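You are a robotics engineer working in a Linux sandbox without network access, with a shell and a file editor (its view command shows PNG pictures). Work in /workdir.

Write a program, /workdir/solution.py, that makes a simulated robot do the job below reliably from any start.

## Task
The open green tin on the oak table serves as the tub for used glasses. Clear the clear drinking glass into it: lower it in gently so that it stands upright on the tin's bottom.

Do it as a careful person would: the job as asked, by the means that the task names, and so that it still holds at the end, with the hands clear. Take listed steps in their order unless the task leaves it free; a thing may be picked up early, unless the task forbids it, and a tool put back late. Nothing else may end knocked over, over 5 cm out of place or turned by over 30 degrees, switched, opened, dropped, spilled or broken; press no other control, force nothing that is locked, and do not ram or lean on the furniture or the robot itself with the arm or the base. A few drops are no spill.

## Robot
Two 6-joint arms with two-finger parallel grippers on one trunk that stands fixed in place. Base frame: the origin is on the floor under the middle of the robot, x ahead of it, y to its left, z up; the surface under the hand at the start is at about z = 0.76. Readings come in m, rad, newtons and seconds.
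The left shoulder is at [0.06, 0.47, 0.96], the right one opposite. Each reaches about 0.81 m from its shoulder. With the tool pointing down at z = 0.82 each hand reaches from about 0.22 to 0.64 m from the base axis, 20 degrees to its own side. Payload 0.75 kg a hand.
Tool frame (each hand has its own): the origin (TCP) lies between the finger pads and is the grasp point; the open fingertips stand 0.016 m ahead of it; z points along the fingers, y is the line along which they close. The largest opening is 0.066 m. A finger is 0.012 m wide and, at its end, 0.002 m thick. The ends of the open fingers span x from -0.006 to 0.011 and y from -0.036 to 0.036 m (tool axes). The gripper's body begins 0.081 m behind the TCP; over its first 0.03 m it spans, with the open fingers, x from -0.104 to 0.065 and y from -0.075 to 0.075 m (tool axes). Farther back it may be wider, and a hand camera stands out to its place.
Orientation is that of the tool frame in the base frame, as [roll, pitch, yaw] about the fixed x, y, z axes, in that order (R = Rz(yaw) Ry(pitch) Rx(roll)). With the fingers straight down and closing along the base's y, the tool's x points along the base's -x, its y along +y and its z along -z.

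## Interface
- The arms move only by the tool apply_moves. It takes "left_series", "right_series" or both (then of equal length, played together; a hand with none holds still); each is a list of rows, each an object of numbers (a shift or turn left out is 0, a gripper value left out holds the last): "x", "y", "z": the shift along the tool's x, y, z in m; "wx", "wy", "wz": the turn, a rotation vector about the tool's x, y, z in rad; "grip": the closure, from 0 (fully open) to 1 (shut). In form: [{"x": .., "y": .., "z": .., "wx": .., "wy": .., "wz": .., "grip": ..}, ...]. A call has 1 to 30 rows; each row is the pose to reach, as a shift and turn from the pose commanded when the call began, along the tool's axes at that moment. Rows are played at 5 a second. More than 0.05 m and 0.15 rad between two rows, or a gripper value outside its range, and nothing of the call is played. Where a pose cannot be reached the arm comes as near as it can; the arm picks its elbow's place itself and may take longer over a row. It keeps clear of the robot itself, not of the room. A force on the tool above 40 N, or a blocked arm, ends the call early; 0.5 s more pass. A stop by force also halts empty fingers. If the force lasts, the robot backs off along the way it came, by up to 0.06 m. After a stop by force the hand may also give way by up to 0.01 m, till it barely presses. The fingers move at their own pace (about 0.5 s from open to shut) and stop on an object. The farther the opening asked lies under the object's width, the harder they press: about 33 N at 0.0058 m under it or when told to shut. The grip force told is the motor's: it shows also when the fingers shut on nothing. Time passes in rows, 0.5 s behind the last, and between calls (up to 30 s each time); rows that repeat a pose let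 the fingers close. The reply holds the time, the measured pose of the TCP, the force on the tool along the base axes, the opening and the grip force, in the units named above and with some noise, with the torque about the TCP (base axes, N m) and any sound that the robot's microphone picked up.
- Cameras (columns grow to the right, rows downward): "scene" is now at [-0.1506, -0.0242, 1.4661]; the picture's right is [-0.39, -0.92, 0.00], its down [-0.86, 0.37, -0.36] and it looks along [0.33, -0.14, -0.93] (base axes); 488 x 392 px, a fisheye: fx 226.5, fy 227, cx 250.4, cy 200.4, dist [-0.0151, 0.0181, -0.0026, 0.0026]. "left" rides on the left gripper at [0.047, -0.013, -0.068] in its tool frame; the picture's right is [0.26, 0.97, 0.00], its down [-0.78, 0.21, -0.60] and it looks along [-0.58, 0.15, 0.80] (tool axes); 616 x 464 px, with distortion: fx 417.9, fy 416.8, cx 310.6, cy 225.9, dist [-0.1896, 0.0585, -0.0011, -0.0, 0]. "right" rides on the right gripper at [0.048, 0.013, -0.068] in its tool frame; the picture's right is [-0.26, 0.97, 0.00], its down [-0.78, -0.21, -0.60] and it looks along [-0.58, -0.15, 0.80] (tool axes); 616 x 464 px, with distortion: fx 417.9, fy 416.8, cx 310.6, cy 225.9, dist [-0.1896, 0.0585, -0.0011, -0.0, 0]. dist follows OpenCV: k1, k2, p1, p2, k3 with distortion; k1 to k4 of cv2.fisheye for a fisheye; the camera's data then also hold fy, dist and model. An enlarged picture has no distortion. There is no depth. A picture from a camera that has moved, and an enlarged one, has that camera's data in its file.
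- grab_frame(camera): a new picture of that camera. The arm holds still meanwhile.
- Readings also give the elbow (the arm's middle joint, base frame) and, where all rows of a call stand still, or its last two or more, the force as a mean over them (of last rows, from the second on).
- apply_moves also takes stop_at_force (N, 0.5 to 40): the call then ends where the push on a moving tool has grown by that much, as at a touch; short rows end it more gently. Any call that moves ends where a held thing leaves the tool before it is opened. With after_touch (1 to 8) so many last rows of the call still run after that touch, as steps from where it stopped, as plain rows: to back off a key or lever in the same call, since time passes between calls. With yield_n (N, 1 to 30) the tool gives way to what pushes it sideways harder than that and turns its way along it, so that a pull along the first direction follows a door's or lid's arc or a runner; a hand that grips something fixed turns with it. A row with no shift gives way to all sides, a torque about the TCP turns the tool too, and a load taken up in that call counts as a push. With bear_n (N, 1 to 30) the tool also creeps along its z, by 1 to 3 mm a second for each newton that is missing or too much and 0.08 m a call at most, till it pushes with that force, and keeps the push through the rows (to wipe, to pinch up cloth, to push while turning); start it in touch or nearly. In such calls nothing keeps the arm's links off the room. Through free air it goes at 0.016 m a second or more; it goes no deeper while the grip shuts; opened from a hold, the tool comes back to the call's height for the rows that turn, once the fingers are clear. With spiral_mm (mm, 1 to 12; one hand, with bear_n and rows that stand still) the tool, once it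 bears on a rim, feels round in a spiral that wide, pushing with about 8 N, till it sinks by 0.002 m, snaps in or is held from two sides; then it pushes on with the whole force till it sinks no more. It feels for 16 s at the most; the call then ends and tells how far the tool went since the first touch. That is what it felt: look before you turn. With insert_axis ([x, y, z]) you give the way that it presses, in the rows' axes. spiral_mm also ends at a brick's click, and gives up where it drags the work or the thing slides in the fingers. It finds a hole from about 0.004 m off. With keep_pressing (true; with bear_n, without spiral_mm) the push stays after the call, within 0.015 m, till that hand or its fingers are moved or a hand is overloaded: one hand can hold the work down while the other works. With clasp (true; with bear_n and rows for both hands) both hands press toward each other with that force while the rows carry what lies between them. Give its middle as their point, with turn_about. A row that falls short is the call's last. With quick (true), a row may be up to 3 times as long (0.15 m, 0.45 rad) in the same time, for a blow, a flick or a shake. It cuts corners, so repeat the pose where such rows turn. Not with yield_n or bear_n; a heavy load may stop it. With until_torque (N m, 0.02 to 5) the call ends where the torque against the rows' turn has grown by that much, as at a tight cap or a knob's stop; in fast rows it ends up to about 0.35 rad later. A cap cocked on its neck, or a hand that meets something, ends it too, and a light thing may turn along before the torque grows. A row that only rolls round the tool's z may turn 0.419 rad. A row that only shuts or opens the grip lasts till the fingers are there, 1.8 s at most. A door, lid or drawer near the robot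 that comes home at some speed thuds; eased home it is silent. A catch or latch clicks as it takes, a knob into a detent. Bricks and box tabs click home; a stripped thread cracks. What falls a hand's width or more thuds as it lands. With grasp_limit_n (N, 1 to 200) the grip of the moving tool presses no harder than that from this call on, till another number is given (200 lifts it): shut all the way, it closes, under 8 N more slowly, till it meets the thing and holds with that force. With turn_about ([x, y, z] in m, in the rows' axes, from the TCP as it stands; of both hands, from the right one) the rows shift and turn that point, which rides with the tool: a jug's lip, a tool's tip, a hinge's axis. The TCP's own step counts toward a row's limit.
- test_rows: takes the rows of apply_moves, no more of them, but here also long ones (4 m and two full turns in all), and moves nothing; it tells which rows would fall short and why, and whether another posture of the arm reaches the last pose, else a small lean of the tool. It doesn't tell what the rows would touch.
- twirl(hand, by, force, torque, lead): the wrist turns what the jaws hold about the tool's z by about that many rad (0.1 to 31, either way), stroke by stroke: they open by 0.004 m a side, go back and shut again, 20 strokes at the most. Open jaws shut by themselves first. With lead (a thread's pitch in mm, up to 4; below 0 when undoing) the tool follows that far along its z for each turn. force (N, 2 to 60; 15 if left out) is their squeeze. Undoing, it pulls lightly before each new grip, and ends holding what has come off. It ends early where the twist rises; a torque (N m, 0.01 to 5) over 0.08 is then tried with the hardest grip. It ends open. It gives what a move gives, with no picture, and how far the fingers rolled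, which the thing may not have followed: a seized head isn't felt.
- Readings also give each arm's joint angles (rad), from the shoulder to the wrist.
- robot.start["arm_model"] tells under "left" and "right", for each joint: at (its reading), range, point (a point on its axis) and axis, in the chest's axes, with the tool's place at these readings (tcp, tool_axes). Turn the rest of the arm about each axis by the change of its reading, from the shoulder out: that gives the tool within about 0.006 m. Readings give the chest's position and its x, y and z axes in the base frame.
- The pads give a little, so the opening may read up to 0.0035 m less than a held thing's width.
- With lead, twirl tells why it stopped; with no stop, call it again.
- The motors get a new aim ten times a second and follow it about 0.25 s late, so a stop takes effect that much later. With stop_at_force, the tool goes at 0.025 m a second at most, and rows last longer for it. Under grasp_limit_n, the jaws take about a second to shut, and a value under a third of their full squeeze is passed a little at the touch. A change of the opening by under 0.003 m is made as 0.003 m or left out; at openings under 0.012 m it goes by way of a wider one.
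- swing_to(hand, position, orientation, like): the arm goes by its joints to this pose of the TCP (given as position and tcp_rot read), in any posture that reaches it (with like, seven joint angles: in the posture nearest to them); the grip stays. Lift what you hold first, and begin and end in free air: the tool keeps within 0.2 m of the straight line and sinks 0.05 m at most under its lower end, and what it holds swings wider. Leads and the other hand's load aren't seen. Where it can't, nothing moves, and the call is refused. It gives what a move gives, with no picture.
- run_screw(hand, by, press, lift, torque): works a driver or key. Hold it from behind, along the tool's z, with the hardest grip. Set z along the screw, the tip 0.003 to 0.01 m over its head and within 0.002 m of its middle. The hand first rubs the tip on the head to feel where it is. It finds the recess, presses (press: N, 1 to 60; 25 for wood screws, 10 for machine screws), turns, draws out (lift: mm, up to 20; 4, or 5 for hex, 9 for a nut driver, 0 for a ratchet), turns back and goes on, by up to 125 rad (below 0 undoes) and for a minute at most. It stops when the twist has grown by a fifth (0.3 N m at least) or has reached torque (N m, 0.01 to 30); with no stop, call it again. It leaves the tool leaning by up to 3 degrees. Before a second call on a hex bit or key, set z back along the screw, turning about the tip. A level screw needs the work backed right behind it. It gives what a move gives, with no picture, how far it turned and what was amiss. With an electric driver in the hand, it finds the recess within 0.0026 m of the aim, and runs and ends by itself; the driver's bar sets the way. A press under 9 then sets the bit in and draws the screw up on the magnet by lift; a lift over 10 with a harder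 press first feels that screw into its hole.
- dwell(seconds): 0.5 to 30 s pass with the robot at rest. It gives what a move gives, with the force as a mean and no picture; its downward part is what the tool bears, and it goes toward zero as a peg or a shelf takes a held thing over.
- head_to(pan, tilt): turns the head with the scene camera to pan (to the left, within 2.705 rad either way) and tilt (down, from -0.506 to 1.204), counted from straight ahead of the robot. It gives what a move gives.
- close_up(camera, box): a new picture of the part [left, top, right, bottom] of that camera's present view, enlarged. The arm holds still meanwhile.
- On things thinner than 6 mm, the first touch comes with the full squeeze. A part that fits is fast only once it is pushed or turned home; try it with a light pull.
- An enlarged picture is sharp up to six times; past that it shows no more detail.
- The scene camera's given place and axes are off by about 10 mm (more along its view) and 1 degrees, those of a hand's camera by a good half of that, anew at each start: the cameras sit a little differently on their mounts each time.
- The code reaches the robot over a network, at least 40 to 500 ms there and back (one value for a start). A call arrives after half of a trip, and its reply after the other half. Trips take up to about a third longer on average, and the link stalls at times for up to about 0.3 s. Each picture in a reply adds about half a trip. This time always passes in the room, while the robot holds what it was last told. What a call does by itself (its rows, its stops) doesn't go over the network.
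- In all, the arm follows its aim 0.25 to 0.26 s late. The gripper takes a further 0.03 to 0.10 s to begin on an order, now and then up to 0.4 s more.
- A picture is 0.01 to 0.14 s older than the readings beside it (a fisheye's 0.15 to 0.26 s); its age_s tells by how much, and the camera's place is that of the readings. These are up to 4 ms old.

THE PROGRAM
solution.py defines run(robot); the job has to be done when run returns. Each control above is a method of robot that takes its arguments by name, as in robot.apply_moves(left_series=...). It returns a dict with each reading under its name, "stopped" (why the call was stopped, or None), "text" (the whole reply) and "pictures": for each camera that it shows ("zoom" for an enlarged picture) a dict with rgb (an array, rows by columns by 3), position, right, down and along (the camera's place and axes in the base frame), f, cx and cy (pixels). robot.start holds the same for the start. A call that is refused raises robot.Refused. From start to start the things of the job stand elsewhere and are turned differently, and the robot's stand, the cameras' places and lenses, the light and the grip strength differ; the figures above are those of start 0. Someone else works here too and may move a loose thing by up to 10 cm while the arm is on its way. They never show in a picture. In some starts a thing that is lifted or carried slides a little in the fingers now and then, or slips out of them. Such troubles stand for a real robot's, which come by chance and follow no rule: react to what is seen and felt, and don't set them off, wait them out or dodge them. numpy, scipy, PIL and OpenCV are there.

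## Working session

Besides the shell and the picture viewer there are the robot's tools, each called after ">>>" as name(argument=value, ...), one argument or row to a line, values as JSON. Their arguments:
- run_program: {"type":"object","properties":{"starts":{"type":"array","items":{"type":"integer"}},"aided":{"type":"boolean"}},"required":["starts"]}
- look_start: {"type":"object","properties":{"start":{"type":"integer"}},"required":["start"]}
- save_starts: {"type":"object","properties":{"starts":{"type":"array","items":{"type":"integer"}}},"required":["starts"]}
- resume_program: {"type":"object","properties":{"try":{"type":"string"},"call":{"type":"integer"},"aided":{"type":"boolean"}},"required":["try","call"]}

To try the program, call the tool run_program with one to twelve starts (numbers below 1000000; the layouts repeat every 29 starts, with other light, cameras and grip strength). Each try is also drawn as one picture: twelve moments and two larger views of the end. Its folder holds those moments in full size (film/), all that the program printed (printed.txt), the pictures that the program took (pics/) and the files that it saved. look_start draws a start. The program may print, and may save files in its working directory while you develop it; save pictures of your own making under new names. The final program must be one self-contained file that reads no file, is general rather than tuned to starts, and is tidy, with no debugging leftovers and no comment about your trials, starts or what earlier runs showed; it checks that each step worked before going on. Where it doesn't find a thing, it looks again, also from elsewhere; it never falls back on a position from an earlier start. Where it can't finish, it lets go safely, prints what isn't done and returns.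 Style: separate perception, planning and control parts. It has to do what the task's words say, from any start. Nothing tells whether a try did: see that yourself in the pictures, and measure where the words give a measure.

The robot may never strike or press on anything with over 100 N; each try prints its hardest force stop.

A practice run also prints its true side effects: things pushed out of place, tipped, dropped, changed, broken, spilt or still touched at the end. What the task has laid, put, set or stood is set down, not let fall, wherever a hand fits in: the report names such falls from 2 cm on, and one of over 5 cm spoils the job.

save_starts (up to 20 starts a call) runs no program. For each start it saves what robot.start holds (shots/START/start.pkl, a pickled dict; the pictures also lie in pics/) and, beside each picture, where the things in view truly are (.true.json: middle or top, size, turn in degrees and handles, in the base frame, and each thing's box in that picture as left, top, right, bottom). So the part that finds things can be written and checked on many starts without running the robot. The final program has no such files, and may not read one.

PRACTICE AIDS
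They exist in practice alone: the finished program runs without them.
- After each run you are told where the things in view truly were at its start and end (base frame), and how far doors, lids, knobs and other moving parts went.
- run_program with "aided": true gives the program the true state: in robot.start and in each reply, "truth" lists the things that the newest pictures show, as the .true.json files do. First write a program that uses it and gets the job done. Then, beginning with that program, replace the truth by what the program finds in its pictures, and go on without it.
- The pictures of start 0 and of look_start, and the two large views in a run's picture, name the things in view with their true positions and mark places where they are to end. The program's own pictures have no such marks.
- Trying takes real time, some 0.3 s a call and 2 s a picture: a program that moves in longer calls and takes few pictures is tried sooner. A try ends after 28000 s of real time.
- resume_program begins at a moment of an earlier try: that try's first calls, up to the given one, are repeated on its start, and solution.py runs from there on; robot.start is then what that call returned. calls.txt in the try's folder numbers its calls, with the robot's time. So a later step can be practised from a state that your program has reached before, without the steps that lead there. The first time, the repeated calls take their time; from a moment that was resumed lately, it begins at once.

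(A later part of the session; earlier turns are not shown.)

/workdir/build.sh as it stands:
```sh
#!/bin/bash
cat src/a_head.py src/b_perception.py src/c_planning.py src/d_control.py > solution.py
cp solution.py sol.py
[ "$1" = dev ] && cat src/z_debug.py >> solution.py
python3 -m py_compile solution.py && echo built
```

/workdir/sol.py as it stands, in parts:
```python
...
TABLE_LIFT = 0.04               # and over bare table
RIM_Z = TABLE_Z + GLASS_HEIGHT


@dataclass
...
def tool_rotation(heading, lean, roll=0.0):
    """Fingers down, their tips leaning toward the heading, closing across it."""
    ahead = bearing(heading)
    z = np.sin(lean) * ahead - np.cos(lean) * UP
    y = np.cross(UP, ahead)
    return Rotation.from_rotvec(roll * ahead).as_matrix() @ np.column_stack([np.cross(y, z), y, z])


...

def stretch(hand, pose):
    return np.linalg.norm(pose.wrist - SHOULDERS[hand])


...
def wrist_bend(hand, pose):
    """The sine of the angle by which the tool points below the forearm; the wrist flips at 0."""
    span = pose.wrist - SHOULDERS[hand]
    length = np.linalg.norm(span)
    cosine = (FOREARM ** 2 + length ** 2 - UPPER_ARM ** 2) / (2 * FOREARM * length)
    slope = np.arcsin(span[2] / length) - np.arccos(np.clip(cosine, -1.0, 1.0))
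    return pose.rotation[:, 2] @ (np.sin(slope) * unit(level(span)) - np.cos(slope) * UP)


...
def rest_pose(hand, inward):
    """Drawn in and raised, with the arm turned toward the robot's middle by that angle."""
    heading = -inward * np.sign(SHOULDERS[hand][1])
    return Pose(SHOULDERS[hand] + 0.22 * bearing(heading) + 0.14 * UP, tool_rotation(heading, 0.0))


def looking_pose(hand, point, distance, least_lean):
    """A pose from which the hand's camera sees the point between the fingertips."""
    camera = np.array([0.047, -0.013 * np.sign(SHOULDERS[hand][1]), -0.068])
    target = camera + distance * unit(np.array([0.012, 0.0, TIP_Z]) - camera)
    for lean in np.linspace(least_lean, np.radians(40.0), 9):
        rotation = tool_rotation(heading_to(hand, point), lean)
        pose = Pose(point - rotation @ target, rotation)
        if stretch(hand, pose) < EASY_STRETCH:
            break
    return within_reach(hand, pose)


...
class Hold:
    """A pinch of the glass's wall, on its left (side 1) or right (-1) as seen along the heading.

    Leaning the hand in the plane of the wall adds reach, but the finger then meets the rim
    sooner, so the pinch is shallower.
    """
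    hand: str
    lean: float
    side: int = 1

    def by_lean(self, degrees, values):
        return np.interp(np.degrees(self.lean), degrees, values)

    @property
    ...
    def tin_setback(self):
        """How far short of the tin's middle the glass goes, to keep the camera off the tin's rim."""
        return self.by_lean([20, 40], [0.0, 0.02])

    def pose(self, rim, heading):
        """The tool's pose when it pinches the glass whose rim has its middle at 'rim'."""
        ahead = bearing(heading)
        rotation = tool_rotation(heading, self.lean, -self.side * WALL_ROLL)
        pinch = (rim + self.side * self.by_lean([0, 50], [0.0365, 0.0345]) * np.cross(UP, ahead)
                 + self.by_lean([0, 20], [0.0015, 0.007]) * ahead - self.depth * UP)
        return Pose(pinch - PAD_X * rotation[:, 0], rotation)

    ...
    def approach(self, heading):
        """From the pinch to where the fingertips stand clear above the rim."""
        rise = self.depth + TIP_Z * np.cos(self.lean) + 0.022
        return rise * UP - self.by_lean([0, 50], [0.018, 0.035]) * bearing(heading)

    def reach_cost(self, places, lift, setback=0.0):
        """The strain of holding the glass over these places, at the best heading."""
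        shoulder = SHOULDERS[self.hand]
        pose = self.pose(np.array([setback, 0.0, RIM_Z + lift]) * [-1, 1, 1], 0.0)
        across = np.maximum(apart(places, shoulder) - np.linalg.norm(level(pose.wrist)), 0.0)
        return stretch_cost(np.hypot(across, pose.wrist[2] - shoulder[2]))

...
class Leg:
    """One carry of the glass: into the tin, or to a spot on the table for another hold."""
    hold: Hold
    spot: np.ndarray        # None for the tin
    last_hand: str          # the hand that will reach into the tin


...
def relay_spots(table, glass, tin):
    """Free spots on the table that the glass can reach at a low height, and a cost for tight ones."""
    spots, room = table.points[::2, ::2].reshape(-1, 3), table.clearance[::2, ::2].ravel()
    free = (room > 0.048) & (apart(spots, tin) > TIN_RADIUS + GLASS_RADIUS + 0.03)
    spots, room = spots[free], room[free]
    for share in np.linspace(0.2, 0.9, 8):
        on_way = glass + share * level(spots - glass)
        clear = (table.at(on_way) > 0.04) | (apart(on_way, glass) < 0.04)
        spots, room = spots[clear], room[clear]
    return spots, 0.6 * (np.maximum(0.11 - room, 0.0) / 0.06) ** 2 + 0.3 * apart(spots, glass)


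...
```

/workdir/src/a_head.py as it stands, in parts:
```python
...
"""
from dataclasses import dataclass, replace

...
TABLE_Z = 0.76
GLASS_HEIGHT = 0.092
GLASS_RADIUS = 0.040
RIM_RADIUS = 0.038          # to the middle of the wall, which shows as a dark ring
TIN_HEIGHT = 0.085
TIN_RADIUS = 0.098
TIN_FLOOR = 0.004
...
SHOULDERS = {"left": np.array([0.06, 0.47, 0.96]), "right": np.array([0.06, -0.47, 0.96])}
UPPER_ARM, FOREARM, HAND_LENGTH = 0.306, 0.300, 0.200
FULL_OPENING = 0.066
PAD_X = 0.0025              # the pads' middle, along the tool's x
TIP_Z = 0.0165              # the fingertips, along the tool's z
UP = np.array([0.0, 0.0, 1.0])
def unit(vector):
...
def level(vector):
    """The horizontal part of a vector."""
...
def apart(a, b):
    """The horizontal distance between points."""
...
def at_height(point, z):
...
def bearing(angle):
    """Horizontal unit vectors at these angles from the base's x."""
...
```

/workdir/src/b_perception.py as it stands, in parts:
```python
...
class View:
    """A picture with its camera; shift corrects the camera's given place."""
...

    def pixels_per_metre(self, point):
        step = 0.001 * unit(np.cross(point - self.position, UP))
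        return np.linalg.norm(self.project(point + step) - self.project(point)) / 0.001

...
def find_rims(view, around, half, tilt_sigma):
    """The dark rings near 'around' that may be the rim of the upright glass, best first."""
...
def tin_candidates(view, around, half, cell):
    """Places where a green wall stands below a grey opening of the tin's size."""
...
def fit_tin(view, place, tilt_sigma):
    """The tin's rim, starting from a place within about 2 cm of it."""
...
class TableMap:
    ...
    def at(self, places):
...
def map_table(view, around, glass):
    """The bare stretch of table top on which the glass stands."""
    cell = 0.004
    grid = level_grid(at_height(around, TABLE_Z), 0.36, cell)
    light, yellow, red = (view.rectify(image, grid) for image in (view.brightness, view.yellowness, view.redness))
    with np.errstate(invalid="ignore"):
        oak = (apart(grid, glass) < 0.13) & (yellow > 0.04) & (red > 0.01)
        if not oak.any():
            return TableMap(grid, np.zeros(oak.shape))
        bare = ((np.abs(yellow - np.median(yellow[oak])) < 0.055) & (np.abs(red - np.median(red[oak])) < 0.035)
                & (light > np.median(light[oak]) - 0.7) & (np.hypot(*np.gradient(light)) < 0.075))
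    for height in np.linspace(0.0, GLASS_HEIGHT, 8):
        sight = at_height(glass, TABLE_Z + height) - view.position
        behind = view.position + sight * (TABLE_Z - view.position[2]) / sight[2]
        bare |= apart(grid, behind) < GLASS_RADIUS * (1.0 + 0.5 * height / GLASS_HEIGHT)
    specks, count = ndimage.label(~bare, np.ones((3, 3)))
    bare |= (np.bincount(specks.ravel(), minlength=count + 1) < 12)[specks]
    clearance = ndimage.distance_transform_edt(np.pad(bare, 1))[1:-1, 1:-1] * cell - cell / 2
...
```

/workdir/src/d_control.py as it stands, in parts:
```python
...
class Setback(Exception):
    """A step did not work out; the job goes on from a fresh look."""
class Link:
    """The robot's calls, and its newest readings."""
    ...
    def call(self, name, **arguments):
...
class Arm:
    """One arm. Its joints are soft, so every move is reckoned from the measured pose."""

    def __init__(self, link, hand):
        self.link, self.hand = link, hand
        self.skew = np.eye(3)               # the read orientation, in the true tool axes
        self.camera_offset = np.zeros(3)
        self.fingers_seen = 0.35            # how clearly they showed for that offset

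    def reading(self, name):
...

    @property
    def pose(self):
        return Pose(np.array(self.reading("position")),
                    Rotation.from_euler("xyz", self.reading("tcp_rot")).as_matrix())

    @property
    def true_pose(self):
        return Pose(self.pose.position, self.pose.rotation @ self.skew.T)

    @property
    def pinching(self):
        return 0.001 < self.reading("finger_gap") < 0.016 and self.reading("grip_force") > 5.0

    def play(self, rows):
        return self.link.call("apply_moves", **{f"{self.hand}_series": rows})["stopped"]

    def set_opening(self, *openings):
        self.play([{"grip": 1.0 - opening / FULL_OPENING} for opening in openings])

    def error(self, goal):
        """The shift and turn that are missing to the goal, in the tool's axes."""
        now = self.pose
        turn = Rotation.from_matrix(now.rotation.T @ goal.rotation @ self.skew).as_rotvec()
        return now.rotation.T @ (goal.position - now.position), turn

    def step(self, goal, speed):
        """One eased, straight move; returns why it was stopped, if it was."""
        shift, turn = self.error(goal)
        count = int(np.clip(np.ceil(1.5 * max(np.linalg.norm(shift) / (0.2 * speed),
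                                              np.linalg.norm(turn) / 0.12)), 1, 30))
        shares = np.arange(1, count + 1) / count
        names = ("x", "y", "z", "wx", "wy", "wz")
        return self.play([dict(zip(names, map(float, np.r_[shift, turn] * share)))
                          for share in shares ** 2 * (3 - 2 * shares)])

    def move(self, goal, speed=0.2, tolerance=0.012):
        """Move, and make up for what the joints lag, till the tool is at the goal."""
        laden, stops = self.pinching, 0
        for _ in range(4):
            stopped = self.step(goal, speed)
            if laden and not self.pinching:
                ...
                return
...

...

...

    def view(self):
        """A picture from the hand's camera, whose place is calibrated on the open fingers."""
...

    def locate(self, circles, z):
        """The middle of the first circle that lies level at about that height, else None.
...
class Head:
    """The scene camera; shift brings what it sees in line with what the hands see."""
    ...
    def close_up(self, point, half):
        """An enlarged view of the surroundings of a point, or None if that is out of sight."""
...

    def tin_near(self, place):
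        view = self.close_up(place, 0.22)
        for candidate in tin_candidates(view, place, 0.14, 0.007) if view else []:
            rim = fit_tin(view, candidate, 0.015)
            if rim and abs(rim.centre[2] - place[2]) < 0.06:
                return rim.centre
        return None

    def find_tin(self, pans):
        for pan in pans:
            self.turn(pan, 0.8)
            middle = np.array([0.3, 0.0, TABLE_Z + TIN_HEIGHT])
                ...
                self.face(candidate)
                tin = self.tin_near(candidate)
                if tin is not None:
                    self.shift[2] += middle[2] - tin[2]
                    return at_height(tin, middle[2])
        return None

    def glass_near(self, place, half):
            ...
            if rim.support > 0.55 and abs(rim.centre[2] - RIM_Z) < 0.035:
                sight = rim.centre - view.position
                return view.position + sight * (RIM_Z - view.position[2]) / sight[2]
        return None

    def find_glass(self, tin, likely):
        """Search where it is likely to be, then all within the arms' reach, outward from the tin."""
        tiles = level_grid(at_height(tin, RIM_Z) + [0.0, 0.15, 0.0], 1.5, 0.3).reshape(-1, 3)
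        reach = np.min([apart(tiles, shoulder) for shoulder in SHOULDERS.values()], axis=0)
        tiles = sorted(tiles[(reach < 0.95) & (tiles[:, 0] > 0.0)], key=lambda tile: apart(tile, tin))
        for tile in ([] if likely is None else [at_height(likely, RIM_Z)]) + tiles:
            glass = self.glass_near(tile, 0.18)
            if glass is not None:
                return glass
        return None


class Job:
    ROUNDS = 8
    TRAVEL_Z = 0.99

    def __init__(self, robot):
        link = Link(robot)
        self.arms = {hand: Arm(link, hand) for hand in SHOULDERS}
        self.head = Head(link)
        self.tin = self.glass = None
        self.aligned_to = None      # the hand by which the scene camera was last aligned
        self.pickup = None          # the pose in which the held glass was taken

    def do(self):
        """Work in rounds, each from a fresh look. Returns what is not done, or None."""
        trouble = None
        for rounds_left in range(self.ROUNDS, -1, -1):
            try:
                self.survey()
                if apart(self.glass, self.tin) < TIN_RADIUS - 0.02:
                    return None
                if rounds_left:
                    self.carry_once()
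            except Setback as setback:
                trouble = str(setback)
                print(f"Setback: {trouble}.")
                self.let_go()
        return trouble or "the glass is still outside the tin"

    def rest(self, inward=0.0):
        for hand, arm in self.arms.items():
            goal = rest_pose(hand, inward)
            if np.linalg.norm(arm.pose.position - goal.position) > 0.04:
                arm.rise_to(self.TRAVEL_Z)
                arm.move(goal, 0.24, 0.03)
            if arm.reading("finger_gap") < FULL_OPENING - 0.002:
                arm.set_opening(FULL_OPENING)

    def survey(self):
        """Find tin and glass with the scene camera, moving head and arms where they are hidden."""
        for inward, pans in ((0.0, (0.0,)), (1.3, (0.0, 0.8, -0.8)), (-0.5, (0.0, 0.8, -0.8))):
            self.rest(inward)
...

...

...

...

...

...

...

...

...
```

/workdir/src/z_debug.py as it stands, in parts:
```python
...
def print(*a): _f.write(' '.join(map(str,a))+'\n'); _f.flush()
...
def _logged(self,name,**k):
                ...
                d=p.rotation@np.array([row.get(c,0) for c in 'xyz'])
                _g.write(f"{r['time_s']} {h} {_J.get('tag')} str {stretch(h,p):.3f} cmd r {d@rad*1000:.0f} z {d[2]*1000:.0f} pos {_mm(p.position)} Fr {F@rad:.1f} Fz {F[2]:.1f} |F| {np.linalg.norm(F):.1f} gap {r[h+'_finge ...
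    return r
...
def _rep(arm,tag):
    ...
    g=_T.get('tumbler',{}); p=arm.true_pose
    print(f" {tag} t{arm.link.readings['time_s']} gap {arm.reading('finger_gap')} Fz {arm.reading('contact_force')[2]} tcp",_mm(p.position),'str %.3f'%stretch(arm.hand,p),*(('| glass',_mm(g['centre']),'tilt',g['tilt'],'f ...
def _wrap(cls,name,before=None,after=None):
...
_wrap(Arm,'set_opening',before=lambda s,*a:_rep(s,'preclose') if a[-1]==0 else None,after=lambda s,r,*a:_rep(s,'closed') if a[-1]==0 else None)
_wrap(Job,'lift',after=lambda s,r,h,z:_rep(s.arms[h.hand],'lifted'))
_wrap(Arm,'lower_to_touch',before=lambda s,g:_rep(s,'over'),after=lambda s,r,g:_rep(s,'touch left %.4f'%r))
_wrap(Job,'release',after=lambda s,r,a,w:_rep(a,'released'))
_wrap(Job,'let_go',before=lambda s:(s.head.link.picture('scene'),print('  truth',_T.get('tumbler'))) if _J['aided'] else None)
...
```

```bash
cd /workdir; cp -r src src_v1; cat > src/c_planning.py <<'E'
# ------------------------------------------------------------------ planning

# A nearly straight arm reads its joints' friction as a force that trips the force stop.
PICK_STRETCH = 0.574        # shoulder to wrist, at most, while lifting the glass
FULL_STRETCH = 0.585        # and at other times
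SPARE_LEAN = np.radians(8.0)    # how far hand and glass may be tilted to gain reach
LEANS = np.radians(np.arange(0.0, 57.6, 2.5))
WALL_ROLL = np.radians(5.0)     # the wall's taper, and the droop of the hanging glass
TIN_LIFT = TIN_HEIGHT + 0.028   # how high the glass is carried over the tin's rim
TABLE_LIFT = 0.04               # and over bare table


@dataclass
class Pose:
    position: np.ndarray
    rotation: np.ndarray

    def shifted(self, by):
        return Pose(self.position + by, self.rotation)

    def turned(self, rotation_vector):
        return Pose(self.position, Rotation.from_rotvec(rotation_vector).as_matrix() @ self.rotation)

    @property
    def wrist(self):
        return self.position - HAND_LENGTH * self.rotation[:, 2]


def tool_rotation(heading, lean, roll=0.0):
    """Fingers down, their tips leaning toward the heading, closing across it."""
    ahead = bearing(heading)
    z = np.sin(lean) * ahead - np.cos(lean) * UP
    y = np.cross(UP, ahead)
    return Rotation.from_rotvec(roll * ahead).as_matrix() @ np.column_stack([np.cross(y, z), y, z])


def heading_to(hand, point):
    offset = point - SHOULDERS[hand]
    return np.arctan2(offset[1], offset[0])


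def stretch(hand, pose):
    return np.linalg.norm(pose.wrist - SHOULDERS[hand])


def stretch_cost(distance, limit, spare):
    """Slight near the limit, clear within the spare reach beyond it, and steep past that."""
    beyond = distance - limit
    return (0.3 * np.clip(1.0 + beyond / 0.03, 0.0, 1.0) ** 2 + 40.0 * np.clip(beyond, 0.0, spare)
            + 200.0 * np.maximum(beyond - spare, 0.0))


def wrist_bend(hand, pose):
    """The sine of the angle by which the tool points below the forearm; the wrist flips at 0."""
    span = pose.wrist - SHOULDERS[hand]
    length = np.linalg.norm(span)
    cosine = (FOREARM ** 2 + length ** 2 - UPPER_ARM ** 2) / (2 * FOREARM * length)
    slope = np.arcsin(span[2] / length) - np.arccos(np.clip(cosine, -1.0, 1.0))
    return pose.rotation[:, 2] @ (np.sin(slope) * unit(level(span)) - np.cos(slope) * UP)


def within_reach(hand, pose, limit, skew):
    """The pose, leant forward a little and then drawn toward the shoulder, as far as the arm needs."""
    axis = unit(np.cross(pose.position - SHOULDERS[hand], UP))
    for lean in np.linspace(0.0, SPARE_LEAN, 17):
        leant = pose.turned(lean * axis)
        span = Pose(leant.position, leant.rotation @ skew).wrist - SHOULDERS[hand]
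        if np.linalg.norm(span) <= limit:
            return leant
    excess = np.linalg.norm(level(span)) - np.sqrt(max(limit ** 2 - span[2] ** 2, 0.01))
    return leant.shifted(-excess * unit(level(span)))


def rest_pose(hand, inward):
    """Drawn in and raised, with the arm turned toward the robot's middle by that angle."""
    heading = -inward * np.sign(SHOULDERS[hand][1])
    return Pose(SHOULDERS[hand] + 0.22 * bearing(heading) + 0.14 * UP, tool_rotation(heading, 0.0))


def looking_pose(hand, point, distance, least_lean):
    """A pose from which the hand's camera sees the point between the fingertips."""
    camera = np.array([0.047, -0.013 * np.sign(SHOULDERS[hand][1]), -0.068])
    target = camera + distance * unit(np.array([0.012, 0.0, TIP_Z]) - camera)
    for lean in np.linspace(least_lean, np.radians(40.0), 9):
        rotation = tool_rotation(heading_to(hand, point), lean)
        pose = Pose(point - rotation @ target, rotation)
        if stretch(hand, pose) < PICK_STRETCH - 0.015:
            break
    return pose


@dataclass
class Hold:
    """A pinch of the glass's wall, on its left (side 1) or right (-1) as seen along the heading.

    Leaning the hand in the plane of the wall adds reach, but the finger then meets the rim
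    sooner, so the pinch is shallower.
    """
    hand: str
    lean: float
    side: int = 1

    def by_lean(self, degrees, values):
        return np.interp(np.degrees(self.lean), degrees, values)

    @property
    def depth(self):
        return self.by_lean([0, 20, 30, 40, 50, 60], [0.026, 0.022, 0.016, 0.010, 0.005, 0.001])

    @property
    def tin_setback(self):
        """How far short of the tin's middle the glass goes, to keep the camera off the tin's rim."""
        return self.by_lean([20, 45], [0.0, 0.025])

    def outward(self, heading):
        """From the glass's middle toward the pinch."""
        return self.side * np.cross(UP, bearing(heading))

    def pose(self, rim, heading):
        """The tool's pose when it pinches the glass whose rim has its middle at 'rim'."""
        rotation = tool_rotation(heading, self.lean, -self.side * WALL_ROLL)
        pinch = (rim + self.by_lean([0, 50], [0.0365, 0.0345]) * self.outward(heading)
                 + self.by_lean([20, 50], [0.001, 0.003]) * bearing(heading) - self.depth * UP)
        return Pose(pinch - PAD_X * rotation[:, 0], rotation)

    def pose_in_tin(self, tin, heading):
        place = tin - self.tin_setback * bearing(heading) - 0.005 * self.outward(heading)
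        return self.pose(at_height(place, RIM_Z + TIN_FLOOR), heading)

    def approach(self, heading):
        """From the pinch to where the fingertips stand clear above the rim."""
        rise = self.depth + TIP_Z * np.cos(self.lean) + 0.022
        return rise * UP - self.by_lean([0, 50], [0.014, 0.03]) * bearing(heading)

    def near_look(self, rim, heading):
        """Just above the glass, and upright enough to see into it."""
        hold = replace(self, lean=min(self.lean, np.radians(33.0)))
        return hold.pose(rim, heading).shifted(hold.approach(heading) - 0.02 * hold.outward(heading))

    def strain(self, distance, placing):
        """The cost of a stretch of the arm; in placing, the spare lean may add to its reach."""
        if placing:
            return stretch_cost(distance, FULL_STRETCH - 0.005, HAND_LENGTH * np.cos(self.lean) * SPARE_LEAN)
        return stretch_cost(distance, PICK_STRETCH, 0.0)

    def reach_cost(self, places, placing, lift=0.0, setback=0.0):
        """The strain of holding the glass over these places, at the best heading."""
        shoulder = SHOULDERS[self.hand]
        pose = self.pose(np.array([-setback, 0.0, RIM_Z + lift]), 0.0)
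        across = np.maximum(apart(places, shoulder) - np.linalg.norm(level(pose.wrist)), 0.0)
        return self.strain(np.hypot(across, pose.wrist[2] - shoulder[2]), placing)

    def crowding(self, pose, place, tin):
        """The cost of the low parts of the open hand coming near the tin's wall or the robot's stand."""
        parts = [[PAD_X, self.side * (FULL_OPENING / 2 + 0.01), 0.0], [PAD_X, -self.side * FULL_OPENING / 2, 0.0]]
        if self.lean > np.radians(33.0) and not in_tin(place, tin):
            parts.append([0.058, 0.0, -0.072])
        parts = pose.position + np.array(parts) @ pose.rotation.T
        to_tin = (apart(parts, tin) - TIN_RADIUS) * (-1.0 if in_tin(place, tin) else 1.0)
        return 60.0 * (max(0.025 - to_tin.min(), 0.0) + max(STAND_FRONT - parts[:, 0].min(), 0.0))

    def best_heading(self, place, tin, placing):
        """The cost and heading that suit the arm best for taking or setting down the glass at a place."""
        options = []
        for turn in np.radians(np.arange(-90.0, 90.1, 3.0)):
            heading = heading_to(self.hand, place) + turn
            if placing and in_tin(place, tin):
                pose = self.pose_in_tin(tin, heading)
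                cost = self.strain(stretch(self.hand, pose.shifted(TIN_LIFT * UP)), placing)
            else:
                pose = self.pose(at_height(place, RIM_Z), heading)
                cost = self.strain(stretch(self.hand, pose), placing) + self.crowding(pose, place, tin)
            options.append((cost + 0.1 * turn ** 2 + 10.0 * max(0.3 - wrist_bend(self.hand, pose), 0.0), heading))
        return min(options)


@dataclass
class Leg:
    """One carry of the glass: into the tin, or to a spot on the table for another hold."""
    hold: Hold
    spot: np.ndarray        # None for the tin
    last_hand: str          # the hand that will reach into the tin
    feasible: bool


def in_tin(place, tin):
    return apart(place, tin) < TIN_RADIUS


def lean_cost(hold):
    return 1.0 + (hold.lean / np.radians(35.0)) ** 3


def relay_spots(table, glass, tin):
    """Free spots on the table that the glass can reach at a low height, and a cost for tight ones."""
    spots, room = table.points[::2, ::2].reshape(-1, 3), table.clearance[::2, ::2].ravel()
    free = (room > 0.048) & (spots[:, 0] > STAND_FRONT + 0.07) & (not in_tin(glass, tin))
    spots, room = spots[free], room[free]
    for share in np.linspace(0.2, 1.0, 9):
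        on_way = glass + share * level(spots - glass)
        clear = (table.at(on_way) > 0.04) & (apart(on_way, tin) > TIN_RADIUS + GLASS_RADIUS + 0.03)
        clear |= (apart(on_way, glass) < 0.04) & (share < 1.0)
        spots, room = spots[clear], room[clear]
    return spots, 0.6 * (np.maximum(0.11 - room, 0.0) / 0.06) ** 2 + 0.3 * apart(spots, glass)


def plan_leg(glass, tin, table, failed):
    """The first leg of the easiest way into the tin; 'failed' counts fruitless tries by hand and side."""
    holds = [Hold(hand, lean) for hand in SHOULDERS for lean in LEANS]
    effort = np.array([lean_cost(hold) + 0.3 * (failed[hold.hand, 1] + failed[hold.hand, -1]) for hold in holds])
    picking = effort + [hold.reach_cost(glass, False) for hold in holds]
    placing = np.array([hold.reach_cost(tin, True, TIN_LIFT, hold.tin_setback) for hold in holds])
    direct = picking + placing
    cost, hold, spot, last = direct.min(), holds[direct.argmin()], None, holds[direct.argmin()]

    spots, tightness = relay_spots(table, glass, tin)
    if len(spots):
        first = picking[:, None] + [hold.reach_cost(spots, True, 0.015) for hold in holds]
        second = (effort + placing)[:, None] + [hold.reach_cost(spots, False) for hold in holds]
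        total = first.min(axis=0) + second.min(axis=0) + tightness
        best = total.argmin()
        if total[best] < cost:
            cost, spot = total[best], spots[best]
            hold, last = holds[first[:, best].argmin()], holds[second[:, best].argmin()]

    def side_cost(side):
        """A glass swings toward the pinch if it comes loose, so the side away from the table's edge is better."""
        option = replace(hold, side=side)
        taking, heading = option.best_heading(glass, tin, False)
        leaving, _ = option.best_heading(tin if spot is None else spot, tin, True)
        return taking + leaving - 0.2 * option.outward(heading) @ unit(level(glass)) + failed[hold.hand, side]

    return Leg(replace(hold, side=min((1, -1), key=side_cost)), spot, last.hand, cost < 18.0)


E
python3 - <<'E'
s=open('src/a_head.py').read()
s=s.replace("from dataclasses import","from collections import Counter\nfrom dataclasses import")
s=s.replace("TIN_HEIGHT = 0.085\n","RIM_Z = TABLE_Z + GLASS_HEIGHT\nTIN_HEIGHT = 0.085\n")
s=s.replace("FULL_OPENING = 0.066\n","STAND_FRONT = 0.22          # low fingers have to keep ahead of this x\nFULL_OPENING = 0.066\n")
open('src/a_head.py','w').write(s)

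s=open('src/b_perception.py').read()
s=s.replace('''    def pixels_per_metre(self, point):''','''    def onto(self, point, z):
        """Where the line of sight through a point has the height z."""
        sight = point - self.position
        return self.position + sight * (z - self.position[2]) / sight[2]

    def pixels_per_metre(self, point):''')
s=s.replace('''        sight = at_height(glass, TABLE_Z + height) - view.position
        behind = view.position + sight * (TABLE_Z - view.position[2]) / sight[2]
''','''        behind = view.onto(at_height(glass, TABLE_Z + height), TABLE_Z)
''')
open('src/b_perception.py','w').write(s)

s=open('src/d_control.py').read()
a=s.index("    def play(self, rows):"); b=s.index("    def view(self):")
s=s[:a]+'''    @property
    def bearing_down(self):
        """The force with which the arm presses down, taken across its length, where friction shows least."""
        span = self.pose.wrist - SHOULDERS[self.hand]
        across = unit(np.cross(np.cross(span, UP), span))
        return across @ self.reading("contact_force")

    def reachable(self, pose, limit=FULL_STRETCH):
        return within_reach(self.hand, pose, limit, self.skew)

    def play(self, rows):
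        """Returns why the rows were stopped, if they were."""
        laden = self.pinching and "grip" not in rows[-1]
        stopped = self.link.call("apply_moves", **{f"{self.hand}_series": rows})["stopped"]
        if laden and not self.pinching:
            raise Setback("the glass slipped out of the fingers")
        return stopped

    def set_opening(self, *openings, shift=np.zeros(3)):
        row = dict(zip("xyz", map(float, self.pose.rotation.T @ shift)))
        self.play([{**row, "grip": 1.0 - opening / FULL_OPENING} for opening in openings])

    def error(self, goal):
        """The shift and turn that are missing to the goal, in the tool's axes."""
        now = self.pose
        turn = Rotation.from_matrix(now.rotation.T @ goal.rotation @ self.skew).as_rotvec()
        return now.rotation.T @ (goal.position - now.position), turn

    def step(self, goal, speed):
        """One eased, straight move; returns why it was stopped, if it was."""
        shift, turn = self.error(goal)
        count = int(np.clip(np.ceil(1.5 * max(np.linalg.norm(shift) / (0.2 * speed),
                                              np.linalg.norm(turn) / 0.12)), 1, 30))
        shares = np.arange(1, count + 1) / count
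        names = ("x", "y", "z", "wx", "wy", "wz")
        return self.play([dict(zip(names, map(float, np.r_[shift, turn] * share)))
                          for share in shares ** 2 * (3 - 2 * shares)])

    def move(self, goal, speed, tolerance):
        """Move, and make up for what the joints lag, till the tool is at the goal or as near as it reaches."""
        goal = self.reachable(goal)
        for _ in range(5):
            stopped = self.step(goal, speed)
            shift, turn = self.error(goal)
            if np.linalg.norm(shift) < tolerance and np.linalg.norm(turn) < 0.015 + 3.0 * tolerance:
                return
            if stopped and stretch(self.hand, self.pose) < PICK_STRETCH - 0.02:
                raise Setback(f"the {self.hand} arm was stopped: {stopped}")
            if self.bearing_down > self.OBSTACLE and goal.position[2] < self.pose.position[2]:
                break
        if np.linalg.norm(shift) > tolerance + 0.006:
            raise Setback(f"the {self.hand} arm does not get to its goal")

    def rise_to(self, z):
        if self.pose.position[2] < z - 0.015:
            now = self.true_pose
            self.move(Pose(at_height(now.position, z), now.rotation), 0.12, 0.015)

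    def lower_to_touch(self, goal):
        """Lower the glass in shrinking steps till something bears it; returns the height left to the goal."""
        friction = [3.0]
        for _ in range(60):
            before = self.pose.position[2]
            left = before - goal.position[2]
            limit = self.OBSTACLE if left > 0.025 else np.median(friction) + self.TOUCH
            if left < -0.02 or self.bearing_down > limit:
                break
            drop = float(np.clip(left - 0.016, 0.003, 0.014))
            self.step(self.reachable(Pose(at_height(goal.position, before - drop), goal.rotation)), 0.04)
            if before - self.pose.position[2] > 0.7 * drop and self.bearing_down > 0.0:
                friction.append(self.bearing_down)
        return self.pose.position[2] - goal.position[2]

'''+s[b:]
s=s.replace('''every move is reckoned from the measured pose."""

''','''every move is reckoned from the measured pose."""

    TOUCH = 4.0             # N beyond the friction, at which a lowered glass stands
    OBSTACLE = 11.0         # N, more than the friction ever reads

''')
s=s.replace('''            rim = fit_tin(view, candidate, 0.015)
            if rim and abs(rim.centre[2] - place[2]) < 0.06:
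                return rim.centre
        return None
''','''            rim = fit_tin(view, candidate, 0.015)
            if rim and abs(rim.centre[2] - place[2]) < 0.06:
                if set_height:
                    self.shift[2] += place[2] - rim.centre[2]
                    return at_height(rim.centre, place[2])
                return view.onto(rim.centre, place[2])
        return None
''').replace('''    def tin_near(self, place):
''','''    def tin_near(self, place, set_height=False):
        """The middle of the tin's rim; with set_height, its known height corrects the camera's."""
''').replace('''                tin = self.tin_near(candidate)
                if tin is not None:
                    self.shift[2] += middle[2] - tin[2]
                    return at_height(tin, middle[2])
''','''                tin = self.tin_near(candidate, set_height=True)
                if tin is not None:
                    return tin
''').replace('''                sight = rim.centre - view.position
                return view.position + sight * (RIM_Z - view.position[2]) / sight[2]
''','''                return view.onto(rim.centre, RIM_Z)
''').replace('''            if glass is not None:
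                return glass
        return None


class Job''','''            if glass is not None and nearest_shoulder(glass) < 0.8:
                return glass
        return None


class Job''').replace('''        reach = np.min([apart(tiles, shoulder) for shoulder in SHOULDERS.values()], axis=0)
        tiles = sorted(tiles[(reach < 0.95) & (tiles[:, 0] > 0.0)], key=lambda tile: apart(tile, tin))
''','''        tiles = tiles[(nearest_shoulder(tiles) < 0.95) & (tiles[:, 0] > 0.0)]
        tiles = sorted(tiles, key=lambda tile: apart(tile, tin))
''')
a=s.index("class Job:")
s=s[:a]+'''class Job:
    ROUNDS = 10
    TRAVEL_Z = 0.99

    def __init__(self, robot):
        link = Link(robot)
        self.arms = {hand: Arm(link, hand) for hand in SHOULDERS}
        self.head = Head(link)
        self.tin = self.glass = None
        self.aligned_to = None      # the hand by which the scene camera was last aligned
        self.pickup = None          # the pose in which the held glass was taken, and the way out of it
        self.last_try = None        # the last hold, and where the glass stood for it
        self.failed = Counter()     # fruitless tries, by hand and side
        self.lowered = False        # whether the last try set the glass down in the tin

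    def do(self):
        """Work in rounds, each from a fresh look. Returns what is not done, or None."""
        trouble = "the glass is still outside the tin"
        for rounds_left in range(self.ROUNDS, -1, -1):
            try:
                self.survey()
                if in_tin(self.glass, self.tin) and (self.lowered or not rounds_left):
                    return None if self.lowered else "the glass fell into the tin"
                if rounds_left:
                    self.carry_once()
            except Setback as setback:
                trouble = str(setback)
                print(f"Setback: {trouble}.")
                self.let_go()
        return trouble

    def rest(self, inward=0.0):
        for hand, arm in self.arms.items():
            goal = rest_pose(hand, inward)
            if np.linalg.norm(arm.pose.position - goal.position) > 0.04:
                arm.rise_to(self.TRAVEL_Z)
                arm.move(goal, 0.24, 0.03)
            if arm.reading("finger_gap") < FULL_OPENING - 0.002:
                arm.set_opening(FULL_OPENING)

    def survey(self):
        """Find tin and glass with the scene camera, moving head and arms where they are hidden."""
        for inward, pans in ((0.0, (0.0,)), (1.3, (0.0, 0.8, -0.8)), (-0.5, (0.0, 0.8, -0.8))):
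            self.rest(inward)
            tin = None if self.tin is None else self.head.tin_near(self.tin)
            if tin is None:
                tin, self.aligned_to = self.head.find_tin(pans), None
            self.tin = tin
            glass = None if tin is None else self.head.find_glass(tin, self.glass)
            if glass is not None:
                self.glass = glass
                return
        raise Setback("the tin is not to be seen" if self.tin is None else "no upright glass is to be seen")

    def plan(self):
        middle = at_height((self.glass + self.tin) / 2, TABLE_Z)
        view = self.head.close_up(middle, 0.38) or View(self.head.picture, self.head.shift)
        return plan_leg(self.glass, self.tin, map_table(view, middle, self.glass), self.failed)

    def carry_once(self):
        if self.last_try and apart(self.last_try[1], self.glass) < 0.03:
            self.failed[self.last_try[0].hand, self.last_try[0].side] += 1
        self.last_try, self.lowered = None, False
        leg = self.plan()
        if self.aligned_to != leg.last_hand:
            self.align_head(self.arms[leg.last_hand])
            self.survey()
            leg = self.plan()
        if not leg.feasible:
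            raise Setback("the glass or the tin is out of the arms' reach")
        self.last_try = leg.hold, self.glass
        hold, rim = self.pick(leg.hold)
        if leg.spot is None:
            self.put_in_tin(hold, rim)
        else:
            self.put_on_table(hold, rim, leg.spot)

    def align_head(self, arm):
        """See the tin with a hand and with the scene camera at once, and remove the difference."""
        arm.move(looking_pose(arm.hand, self.tin, 0.34, np.radians(20.0)), 0.24, 0.02)
        view = arm.view()
        rims = (fit_tin(view, place, 0.08) for place in tin_candidates(view, self.tin, 0.16, 0.007))
        by_hand = arm.locate(rims, self.tin[2])
        by_head = self.head.tin_near(self.tin)
        if by_hand is None or by_head is None or apart(by_hand, by_head) > 0.09:
            raise Setback("the hand and the scene camera do not see the tin alike")
        self.head.shift += level(by_hand - by_head)
        self.tin, self.aligned_to = by_head + level(by_hand - by_head), arm.hand

    def see_rim(self, arm, expected, half):
        rim = arm.locate(find_rims(arm.view(), expected, half, 0.08), RIM_Z)
        if rim is None or apart(rim, expected) > 0.045:
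            raise Setback("the glass is no longer where it was seen")
        return rim + 0.001 * UP

    def suit_hold(self, hold, rim):
        """The hold, leant as much more as the arm needs for the rim that its own camera saw, and its heading."""
        arm = self.arms[hold.hand]
        for lean in np.arange(hold.lean, LEANS[-1] + 0.03, 0.02):
            hold = replace(hold, lean=lean)
            heading = hold.best_heading(rim, self.tin, False)[1]
            pinch = hold.pose(rim, heading)
            if stretch(hold.hand, Pose(pinch.position, pinch.rotation @ arm.skew)) < PICK_STRETCH + 0.002:
                break
        return hold, heading

    def pick(self, planned):
        """Pinch the glass; returns the hold taken and where the rim was."""
        arm = self.arms[planned.hand]
        arm.move(looking_pose(arm.hand, self.glass, 0.23, max(planned.lean - 0.4, 0.0)), 0.24, 0.02)
        rim = self.see_rim(arm, self.glass, 0.12)
        hold, heading = self.suit_hold(planned, rim)
        for _ in range(3):
            arm.move(hold.near_look(rim, heading), 0.12, 0.005)
            before, rim = rim, self.see_rim(arm, rim, 0.06)
            hold, heading = self.suit_hold(planned, rim)
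            if np.linalg.norm(rim - before) < 0.01:
                break
        pinch, way_in = hold.pose(rim, heading), hold.approach(heading)
        arm.move(pinch.shifted(way_in), 0.08, 0.006)
        arm.move(pinch.shifted(0.4 * way_in), 0.06, 0.004)
        arm.move(pinch, 0.04, 0.0025)
        arm.set_opening(0.03, 0.016, 0.0)
        if not arm.pinching:
            raise Setback("the fingers missed the glass's wall")
        self.pickup = pinch, way_in
        return hold, rim

    def lift(self, arm, height):
        for rise in sorted({TABLE_LIFT, height}):
            arm.move(arm.reachable(self.pickup[0].shifted(rise * UP), PICK_STRETCH), 0.08, 0.008)

    def put_on_table(self, hold, rim, spot):
        """Carry the glass toward the spot, as far as the arm reaches, and set it down."""
        arm, way = self.arms[hold.hand], level(spot - self.glass)
        for share in np.linspace(1.0, 0.0, 41):
            heading = hold.best_heading(rim + share * way, self.tin, True)[1]
            goal = hold.pose(rim + share * way, heading)
            if apart(arm.reachable(goal).position, goal.position) < 0.002:
                break
        self.lift(arm, TABLE_LIFT)
        arm.move(goal.shifted(TABLE_LIFT * UP), 0.1, 0.006)
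        self.set_down(arm, goal, hold.approach(heading))
        self.glass = self.glass + share * way

    def put_in_tin(self, hold, rim):
        arm = self.arms[hold.hand]
        misread_height = rim[2] - RIM_Z - TIN_FLOOR * in_tin(self.glass, self.tin)
        self.lift(arm, TIN_LIFT)
        seen = self.head.tin_near(self.tin)
        for _ in range(3):
            if seen is None:
                break
            self.tin = seen
            heading = hold.best_heading(self.tin, self.tin, True)[1]
            goal = hold.pose_in_tin(self.tin, heading).shifted(misread_height * UP)
            above = arm.reachable(goal.shifted((TIN_LIFT - TIN_FLOOR) * UP))
            if apart(above.position, goal.position) + hold.tin_setback > 0.035:
                raise Setback("the tin is out of this hold's reach")
            arm.move(above, 0.12, 0.006)
            seen = self.head.tin_near(self.tin)
            if seen is not None and apart(seen, self.tin) < 0.015:
                self.set_down(arm, goal, hold.approach(heading))
                self.glass = self.tin
                return
        raise Setback("the tin is not to be seen where it was")

    def set_down(self, arm, goal, way_out):
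        """Lower the glass till it stands, open, and draw the fingers out of it."""
        if arm.lower_to_touch(goal) > 0.025:
            raise Setback("the glass met something on its way down")
        self.pickup, self.lowered = None, in_tin(goal.position, self.tin)
        arm.set_opening(0.014, 0.042, shift=0.005 * UP)
        arm.move(arm.true_pose.shifted(way_out + 0.01 * UP), 0.06, 0.012)

    def let_go(self):
        """Stand a glass that is still held back where it was taken, and free the fingers."""
        for arm in self.arms.values():
            try:
                if arm.pinching and self.pickup:
                    pinch, way_out = self.pickup
                    if apart(arm.pose.position, pinch.position) > 0.03:
                        high = pinch.shifted(TIN_LIFT * UP)
                        arm.rise_to(high.position[2])
                        arm.move(high, 0.1, 0.008)
                    self.set_down(arm, pinch, way_out)
                elif arm.reading("finger_gap") < 0.03:
                    arm.set_opening(0.042)
            except Setback as setback:
                print(f"While letting go: {setback}.")


def run(robot):
    undone = Job(robot).do()
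    if undone:
        print(f"Not done: the glass was not lowered to stand in the tin ({undone}).")
    else:
        print("Done: the glass stands upright in the tin.")
'''
open('src/d_control.py','w').write(s)

s=open('src/c_planning.py').read()
s=s.replace('''def stretch(hand, pose):''','''def nearest_shoulder(points):
    """The horizontal distance to it."""
    return np.min([apart(points, shoulder) for shoulder in SHOULDERS.values()], axis=0)


def stretch(hand, pose):''')
open('src/c_planning.py','w').write(s)

s=open('src/z_debug.py').read()
s=s.replace("_wrap(Job,'lift',after=lambda s,r,h,z:_rep(s.arms[h.hand],'lifted'))","_wrap(Job,'lift',after=lambda s,r,a,z:_rep(a,'lifted'))\n_wrap(Job,'pick',after=lambda s,r,p:print('  hold lean %.1f'%np.degrees(r[0].lean)))")
s=s.replace("_wrap(Job,'release',after=lambda s,r,a,w:_rep(a,'released'))","_wrap(Job,'set_down',after=lambda s,r,a,g,w:_rep(a,'released'))")
s=s.replace("'str %.3f'%stretch(arm.hand,p)","'str %.3f'%stretch(arm.hand,arm.pose)").replace("Fz {arm.reading('contact_force')[2]}","F {arm.bearing_down:.1f}")
s=s.replace("|F| {np.linalg.norm(F):.1f}","|F| {np.linalg.norm(F):.1f} Fb {a.bearing_down:.1f}")
open('src/z_debug.py','w').write(s)
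E
./build.sh dev
```

```text
built
```

>>> run_program(
  starts=[2,14,15,32,35,41],
  aided=true,
)

```text
start 2: the program ran to its end; ended at 60 s after 84 calls; force stops 0; side effects: none; picture: runs/012_start2/film.png
truly, at the start (base frame, m): tumbler middle [0.705, -0.156, 0.806], turned 67.0 degrees; games tin middle [0.683, 0.189, 0.802], turned 144.0 degrees
truly, at the end (base frame, m): tumbler middle [0.705, -0.156, 0.806], turned 67.0 degrees; games tin middle [0.683, 0.189, 0.802], turned 144.0 degrees

start 14: the program ran to its end; ended at 116 s after 100 calls; force stops 0; side effects: none; picture: runs/012_start14/film.png
truly, at the start (base frame, m): tumbler middle [0.656, -0.142, 0.806], turned 3.0 degrees; games tin middle [0.681, 0.235, 0.802], turned -137.0 degrees
truly, at the end (base frame, m): tumbler middle [0.66, -0.24, 0.806], turned 4.0 degrees; games tin middle [0.681, 0.235, 0.802], turned -137.0 degrees
truly, parts that move: remote power key slides from 0 (shut) to 2 (open) mm: -0 at the start, -0 to -0 on the way, -0 at the end; right table drawer slides from 0 (shut) to 330 (open) mm: 0 at the start, 0 to 0 on the way, 0 at the end

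start 15: the program ran to its end; ended at 190 s after 159 calls; force stops 1, the hardest at 40 N; side effects: none; picture: runs/012_start15/film.png
truly, at the start (base frame, m): tumbler middle [0.675, -0.151, 0.806], turned 40.0 degrees; games tin middle [0.681, 0.223, 0.802], turned 129.0 degrees
truly, at the end (base frame, m): tumbler middle [0.659, 0.242, 0.81], turned 25.0 degrees; games tin middle [0.681, 0.223, 0.802], turned 129.0 degrees
truly, parts that move: remote power key slides from 0 (shut) to 2 (open) mm: -0 at the start, -0 to -0 on the way, -0 at the end; right table drawer slides from 0 (shut) to 330 (open) mm: 0 at the start, 0 to 0 on the way, 0 at the end; remote louder key slides from 0 (shut) to 2 (open) mm: -0 at the start, -0 to -0 on the way, -0 at the end; remote quieter key slides from 0 (shut) to 2 (open) mm: -0 at the start, -0 to -0 on the way, -0 at the end; remote channel key slides from 0 (shut) to 2 (open) mm: -0 at the start, -0 to -0 on the way, -0 at the end; remote mute key slides from 0 (shut) to 2 (open) mm: -0 at the start, -0 to -0 on the way, -0 at the end; left table drawer slides from 0 (shut) to 330 (open) mm: 0 at the start, 0 to 0 on the way, 0 at the end

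start 32: the program ran to its end; ended at 86 s after 63 calls; force stops 0; side effects: none; picture: runs/012_start32/film.png
truly, at the start (base frame, m): tumbler middle [0.343, -0.101, 0.806], turned 2.0 degrees; games tin middle [0.408, 0.141, 0.802], turned 161.0 degrees; remote louder key middle [0.634, 0.448, 0.784], slid to -0.0 (shut 0.0, open 0.002)
truly, at the end (base frame, m): tumbler middle [0.408, 0.14, 0.81], turned -12.0 degrees; games tin middle [0.408, 0.141, 0.802], turned 161.0 degrees; lid middle [0.42, 0.7, 0.777], turned 90.0 degrees
truly, parts that move: remote louder key slides from 0 (shut) to 2 (open) mm: -0 at the start, -0 to -0 on the way, -0 at the end; remote power key slides from 0 (shut) to 2 (open) mm: -0 at the start, -0 to -0 on the way, -0 at the end; right table drawer slides from 0 (shut) to 330 (open) mm: 0 at the start, 0 to 0 on the way, 0 at the end; remote quieter key slides from 0 (shut) to 2 (open) mm: -0 at the start, -0 to -0 on the way, -0 at the end; remote channel key slides from 0 (shut) to 2 (open) mm: -0 at the start, -0 to -0 on the way, -0 at the end; remote mute key slides from 0 (shut) to 2 (open) mm: -0 at the start, -0 to -0 on the way, -0 at the end; left table drawer slides from 0 (shut) to 330 (open) mm: 0 at the start, 0 to 0 on the way, 0 at the end

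start 35: the program ran to its end; ended at 80 s after 60 calls; force stops 0; side effects: none; picture: runs/012_start35/film.png
truly, at the start (base frame, m): tumbler middle [0.53, -0.152, 0.806], turned -177.0 degrees; games tin middle [0.355, 0.044, 0.802], turned -132.0 degrees; mug middle [0.649, -0.72, 0.807], turned -70.0 degrees; mug middle [0.649, -0.56, 0.807], turned -120.0 degrees
truly, at the end (base frame, m): tumbler middle [0.355, 0.052, 0.81], turned 169.0 degrees; games tin middle [0.355, 0.044, 0.802], turned -132.0 degrees; lid middle [0.37, 0.55, 0.777], turned 90.0 degrees
truly, parts that move: spray trigger turns from 0 (shut) to 20 (open) degrees: -0 at the start, -0 to -0 on the way, -0 at the end; remote power key slides from 0 (shut) to 2 (open) mm: -0 at the start, -0 to -0 on the way, -0 at the end; remote louder key slides from 0 (shut) to 2 (open) mm: -0 at the start, -0 to -0 on the way, -0 at the end; remote channel key slides from 0 (shut) to 2 (open) mm: -0 at the start, -0 to -0 on the way, -0 at the end; remote quieter key slides from 0 (shut) to 2 (open) mm: -0 at the start, -0 to -0 on the way, -0 at the end; left table drawer slides from 0 (shut) to 330 (open) mm: 0 at the start, 0 to 0 on the way, 0 at the end; remote mute key slides from 0 (shut) to 2 (open) mm: -0 at the start, -0 to -0 on the way, -0 at the end

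start 41: the program ran to its end; ended at 92 s after 63 calls; force stops 0; side effects: none; picture: runs/012_start41/film.png
truly, at the start (base frame, m): tumbler middle [0.275, -0.166, 0.806], turned -100.0 degrees; games tin middle [0.38, 0.084, 0.802], turned 139.0 degrees; remote power key middle [0.483, 0.272, 0.784], slid to -0.0 (shut 0.0, open 0.002); remote louder key middle [0.517, 0.27, 0.784], slid to -0.0 (shut 0.0, open 0.002); remote channel key middle [0.517, 0.29, 0.784], slid to -0.0 (shut 0.0, open 0.002); remote quieter key middle [0.541, 0.27, 0.784], slid to -0.0 (shut 0.0, open 0.002); remote mute key middle [0.541, 0.29, 0.784], slid to -0.0 (shut 0.0, open 0.002)
truly, at the end (base frame, m): tumbler middle [0.387, 0.076, 0.81], turned -131.0 degrees; games tin middle [0.38, 0.084, 0.802], turned 138.0 degrees; lid middle [0.37, 0.55, 0.777], turned 90.0 degrees; mug middle [0.533, -0.56, 0.807], turned -120.0 degrees; teaspoon middle [0.523, -0.44, 0.767], turned 170.0 degrees; remote power key middle [0.483, 0.272, 0.784], slid to -0.0 (shut 0.0, open 0.002); remote channel key middle [0.517, 0.29, 0.784], slid to -0.0 (shut 0.0, open 0.002); remote louder key middle [0.517, 0.27, 0.784], slid to -0.0 (shut 0.0, open 0.002); remote mute key middle [0.541, 0.29, 0.784], slid to -0.0 (shut 0.0, open 0.002)
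truly, parts that move: remote power key slides from 0 (shut) to 2 (open) mm: -0 at the start, -0 to -0 on the way, -0 at the end; remote louder key slides from 0 (shut) to 2 (open) mm: -0 at the start, -0 to -0 on the way, -0 at the end; remote channel key slides from 0 (shut) to 2 (open) mm: -0 at the start, -0 to -0 on the way, -0 at the end; remote quieter key slides from 0 (shut) to 2 (open) mm: -0 at the start, -0 to -0 on the way, -0 at the end; remote mute key slides from 0 (shut) to 2 (open) mm: -0 at the start, -0 to -0 on the way, -0 at the end; spray trigger turns from 0 (shut) to 20 (open) degrees: -0 at the start, -0 to -0 on the way, -0 at the end; left table drawer slides from 0 (shut) to 330 (open) mm: 0 at the start, 0 to 0 on the way, 0 at the end
```

```bash
cd /workdir; python3 summ.py 012; python3 pinch.py 012
```

```text
012_start2 | right 52.5 -1>T ; right 52.5 -1>T ; right 57.5 -1 ; right 47.5 -1>T ; right 47.5 -1>T ; right 57.5 -1 ; right 52.5 -1>T ; right 57.5 -1 ; right 47.5 -1>T ; right 47.5 -1>T ; right 50.0 -1>T ; right 50.0 -1>T ; right 50.0 -1>T ; right 50.0 -1>T | ['Not '] fmax 33 stops 0
      Setback: the glass or the tin is out of the arms' reach.
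      Setback: the glass or the tin is out of the arms' reach.
      Setback: the glass or the tin is out of the arms' reach.
      Setback: the glass or the tin is out of the arms' reach.
      Setback: the glass or the tin is out of the arms' reach.
      Setback: the glass or the tin is out of the arms' reach.
      Setback: the glass or the tin is out of the arms' reach.
      Setback: the glass or the tin is out of the arms' reach.
      Setback: the glass or the tin is out of the arms' reach.
      Setback: the glass or the tin is out of the arms' reach.
012_start14 | right 50.0 -1>T ; right 57.5 -1 ; right 57.5 -1>T ; right 57.5 -1 ; right 57.5 -1>T ; right 57.5 -1 ; right 57.5 -1 ; right 57.5 -1 ; right 57.5 -1 ; right 57.5 -1 ; right 57.5 -1>T ; right 57.5 -1 ; right 57.5 -1>T ; right 57.5 -1 ; right 57.5 -1 | ['Not '] fmax 35 stops 0
      Setback: the glass is no longer where it was seen.
      Setback: the glass or the tin is out of the arms' reach.
      Setback: the glass or the tin is out of the arms' reach.
      Setback: the glass or the tin is out of the arms' reach.
      Setback: the glass or the tin is out of the arms' reach.
      Setback: the glass or the tin is out of the arms' reach.
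      Setback: the glass or the tin is out of the arms' reach.
      Setback: the glass or the tin is out of the arms' reach.
      Setback: the glass or the tin is out of the arms' reach.
      Setback: the glass or the tin is out of the arms' reach.
012_start15 | right 47.5 -1>T ; left 47.5 1 ; right 50.0 -1>T ; left 47.5 1 | ['Done'] fmax 35 stops 1
      Setback: the glass is no longer where it was seen.
      hold 4deg(33,31,30) > 4deg(33,30,30) > 4deg(33,29,30) > 4deg(32,28,31)
      hold 1deg(37,27,30) > 5deg(32,29,34) > 5deg(33,29,35) > 9deg(31,30,34)
      hold 1deg(40,-35,28) > 10deg(36,-37,33) > 5deg(38,-39,35) > 5deg(37,-41,34)
012_start32 | left 20.0 1 | ['Done'] fmax 26 stops 0
      hold 2deg(17,-19,26) > 4deg(17,-23,24) > 7deg(14,-30,21) > 7deg(13,-28,22)
012_start35 | right 10.0 -1 | ['Done'] fmax 32 stops 0
      hold 1deg(6,39,24) > 2deg(6,40,23) > 5deg(12,46,24) > 5deg(10,46,23)
012_start41 | right 22.5 -1 | ['Done'] fmax 29 stops 0
      hold 5deg(15,39,23) > 5deg(15,39,41) > 7deg(16,48,40) > 8deg(17,51,38)
lean   8 012_start35  r -1 fwd  -0.6 out   0.8 tilt  1> 2 gap 3.9
lean  23 012_start41  r -1 fwd  -5.2 out   1.3 tilt  5> 5 gap 4.2
lean  27 012_start32  l +1 fwd   0.0 out   0.0 tilt  2> 4 gap 6.1
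lean  48 012_start15  l +1 fwd  -0.9 out  -0.4 tilt  1>10 gap 6.9
lean  51 012_start15  r -1 fwd   1.1 out  -2.8 tilt  4> 4 gap 7.4
lean  53 012_start15  r -1 fwd   0.0 out  -0.0 tilt  1> 5 gap 7.8
```

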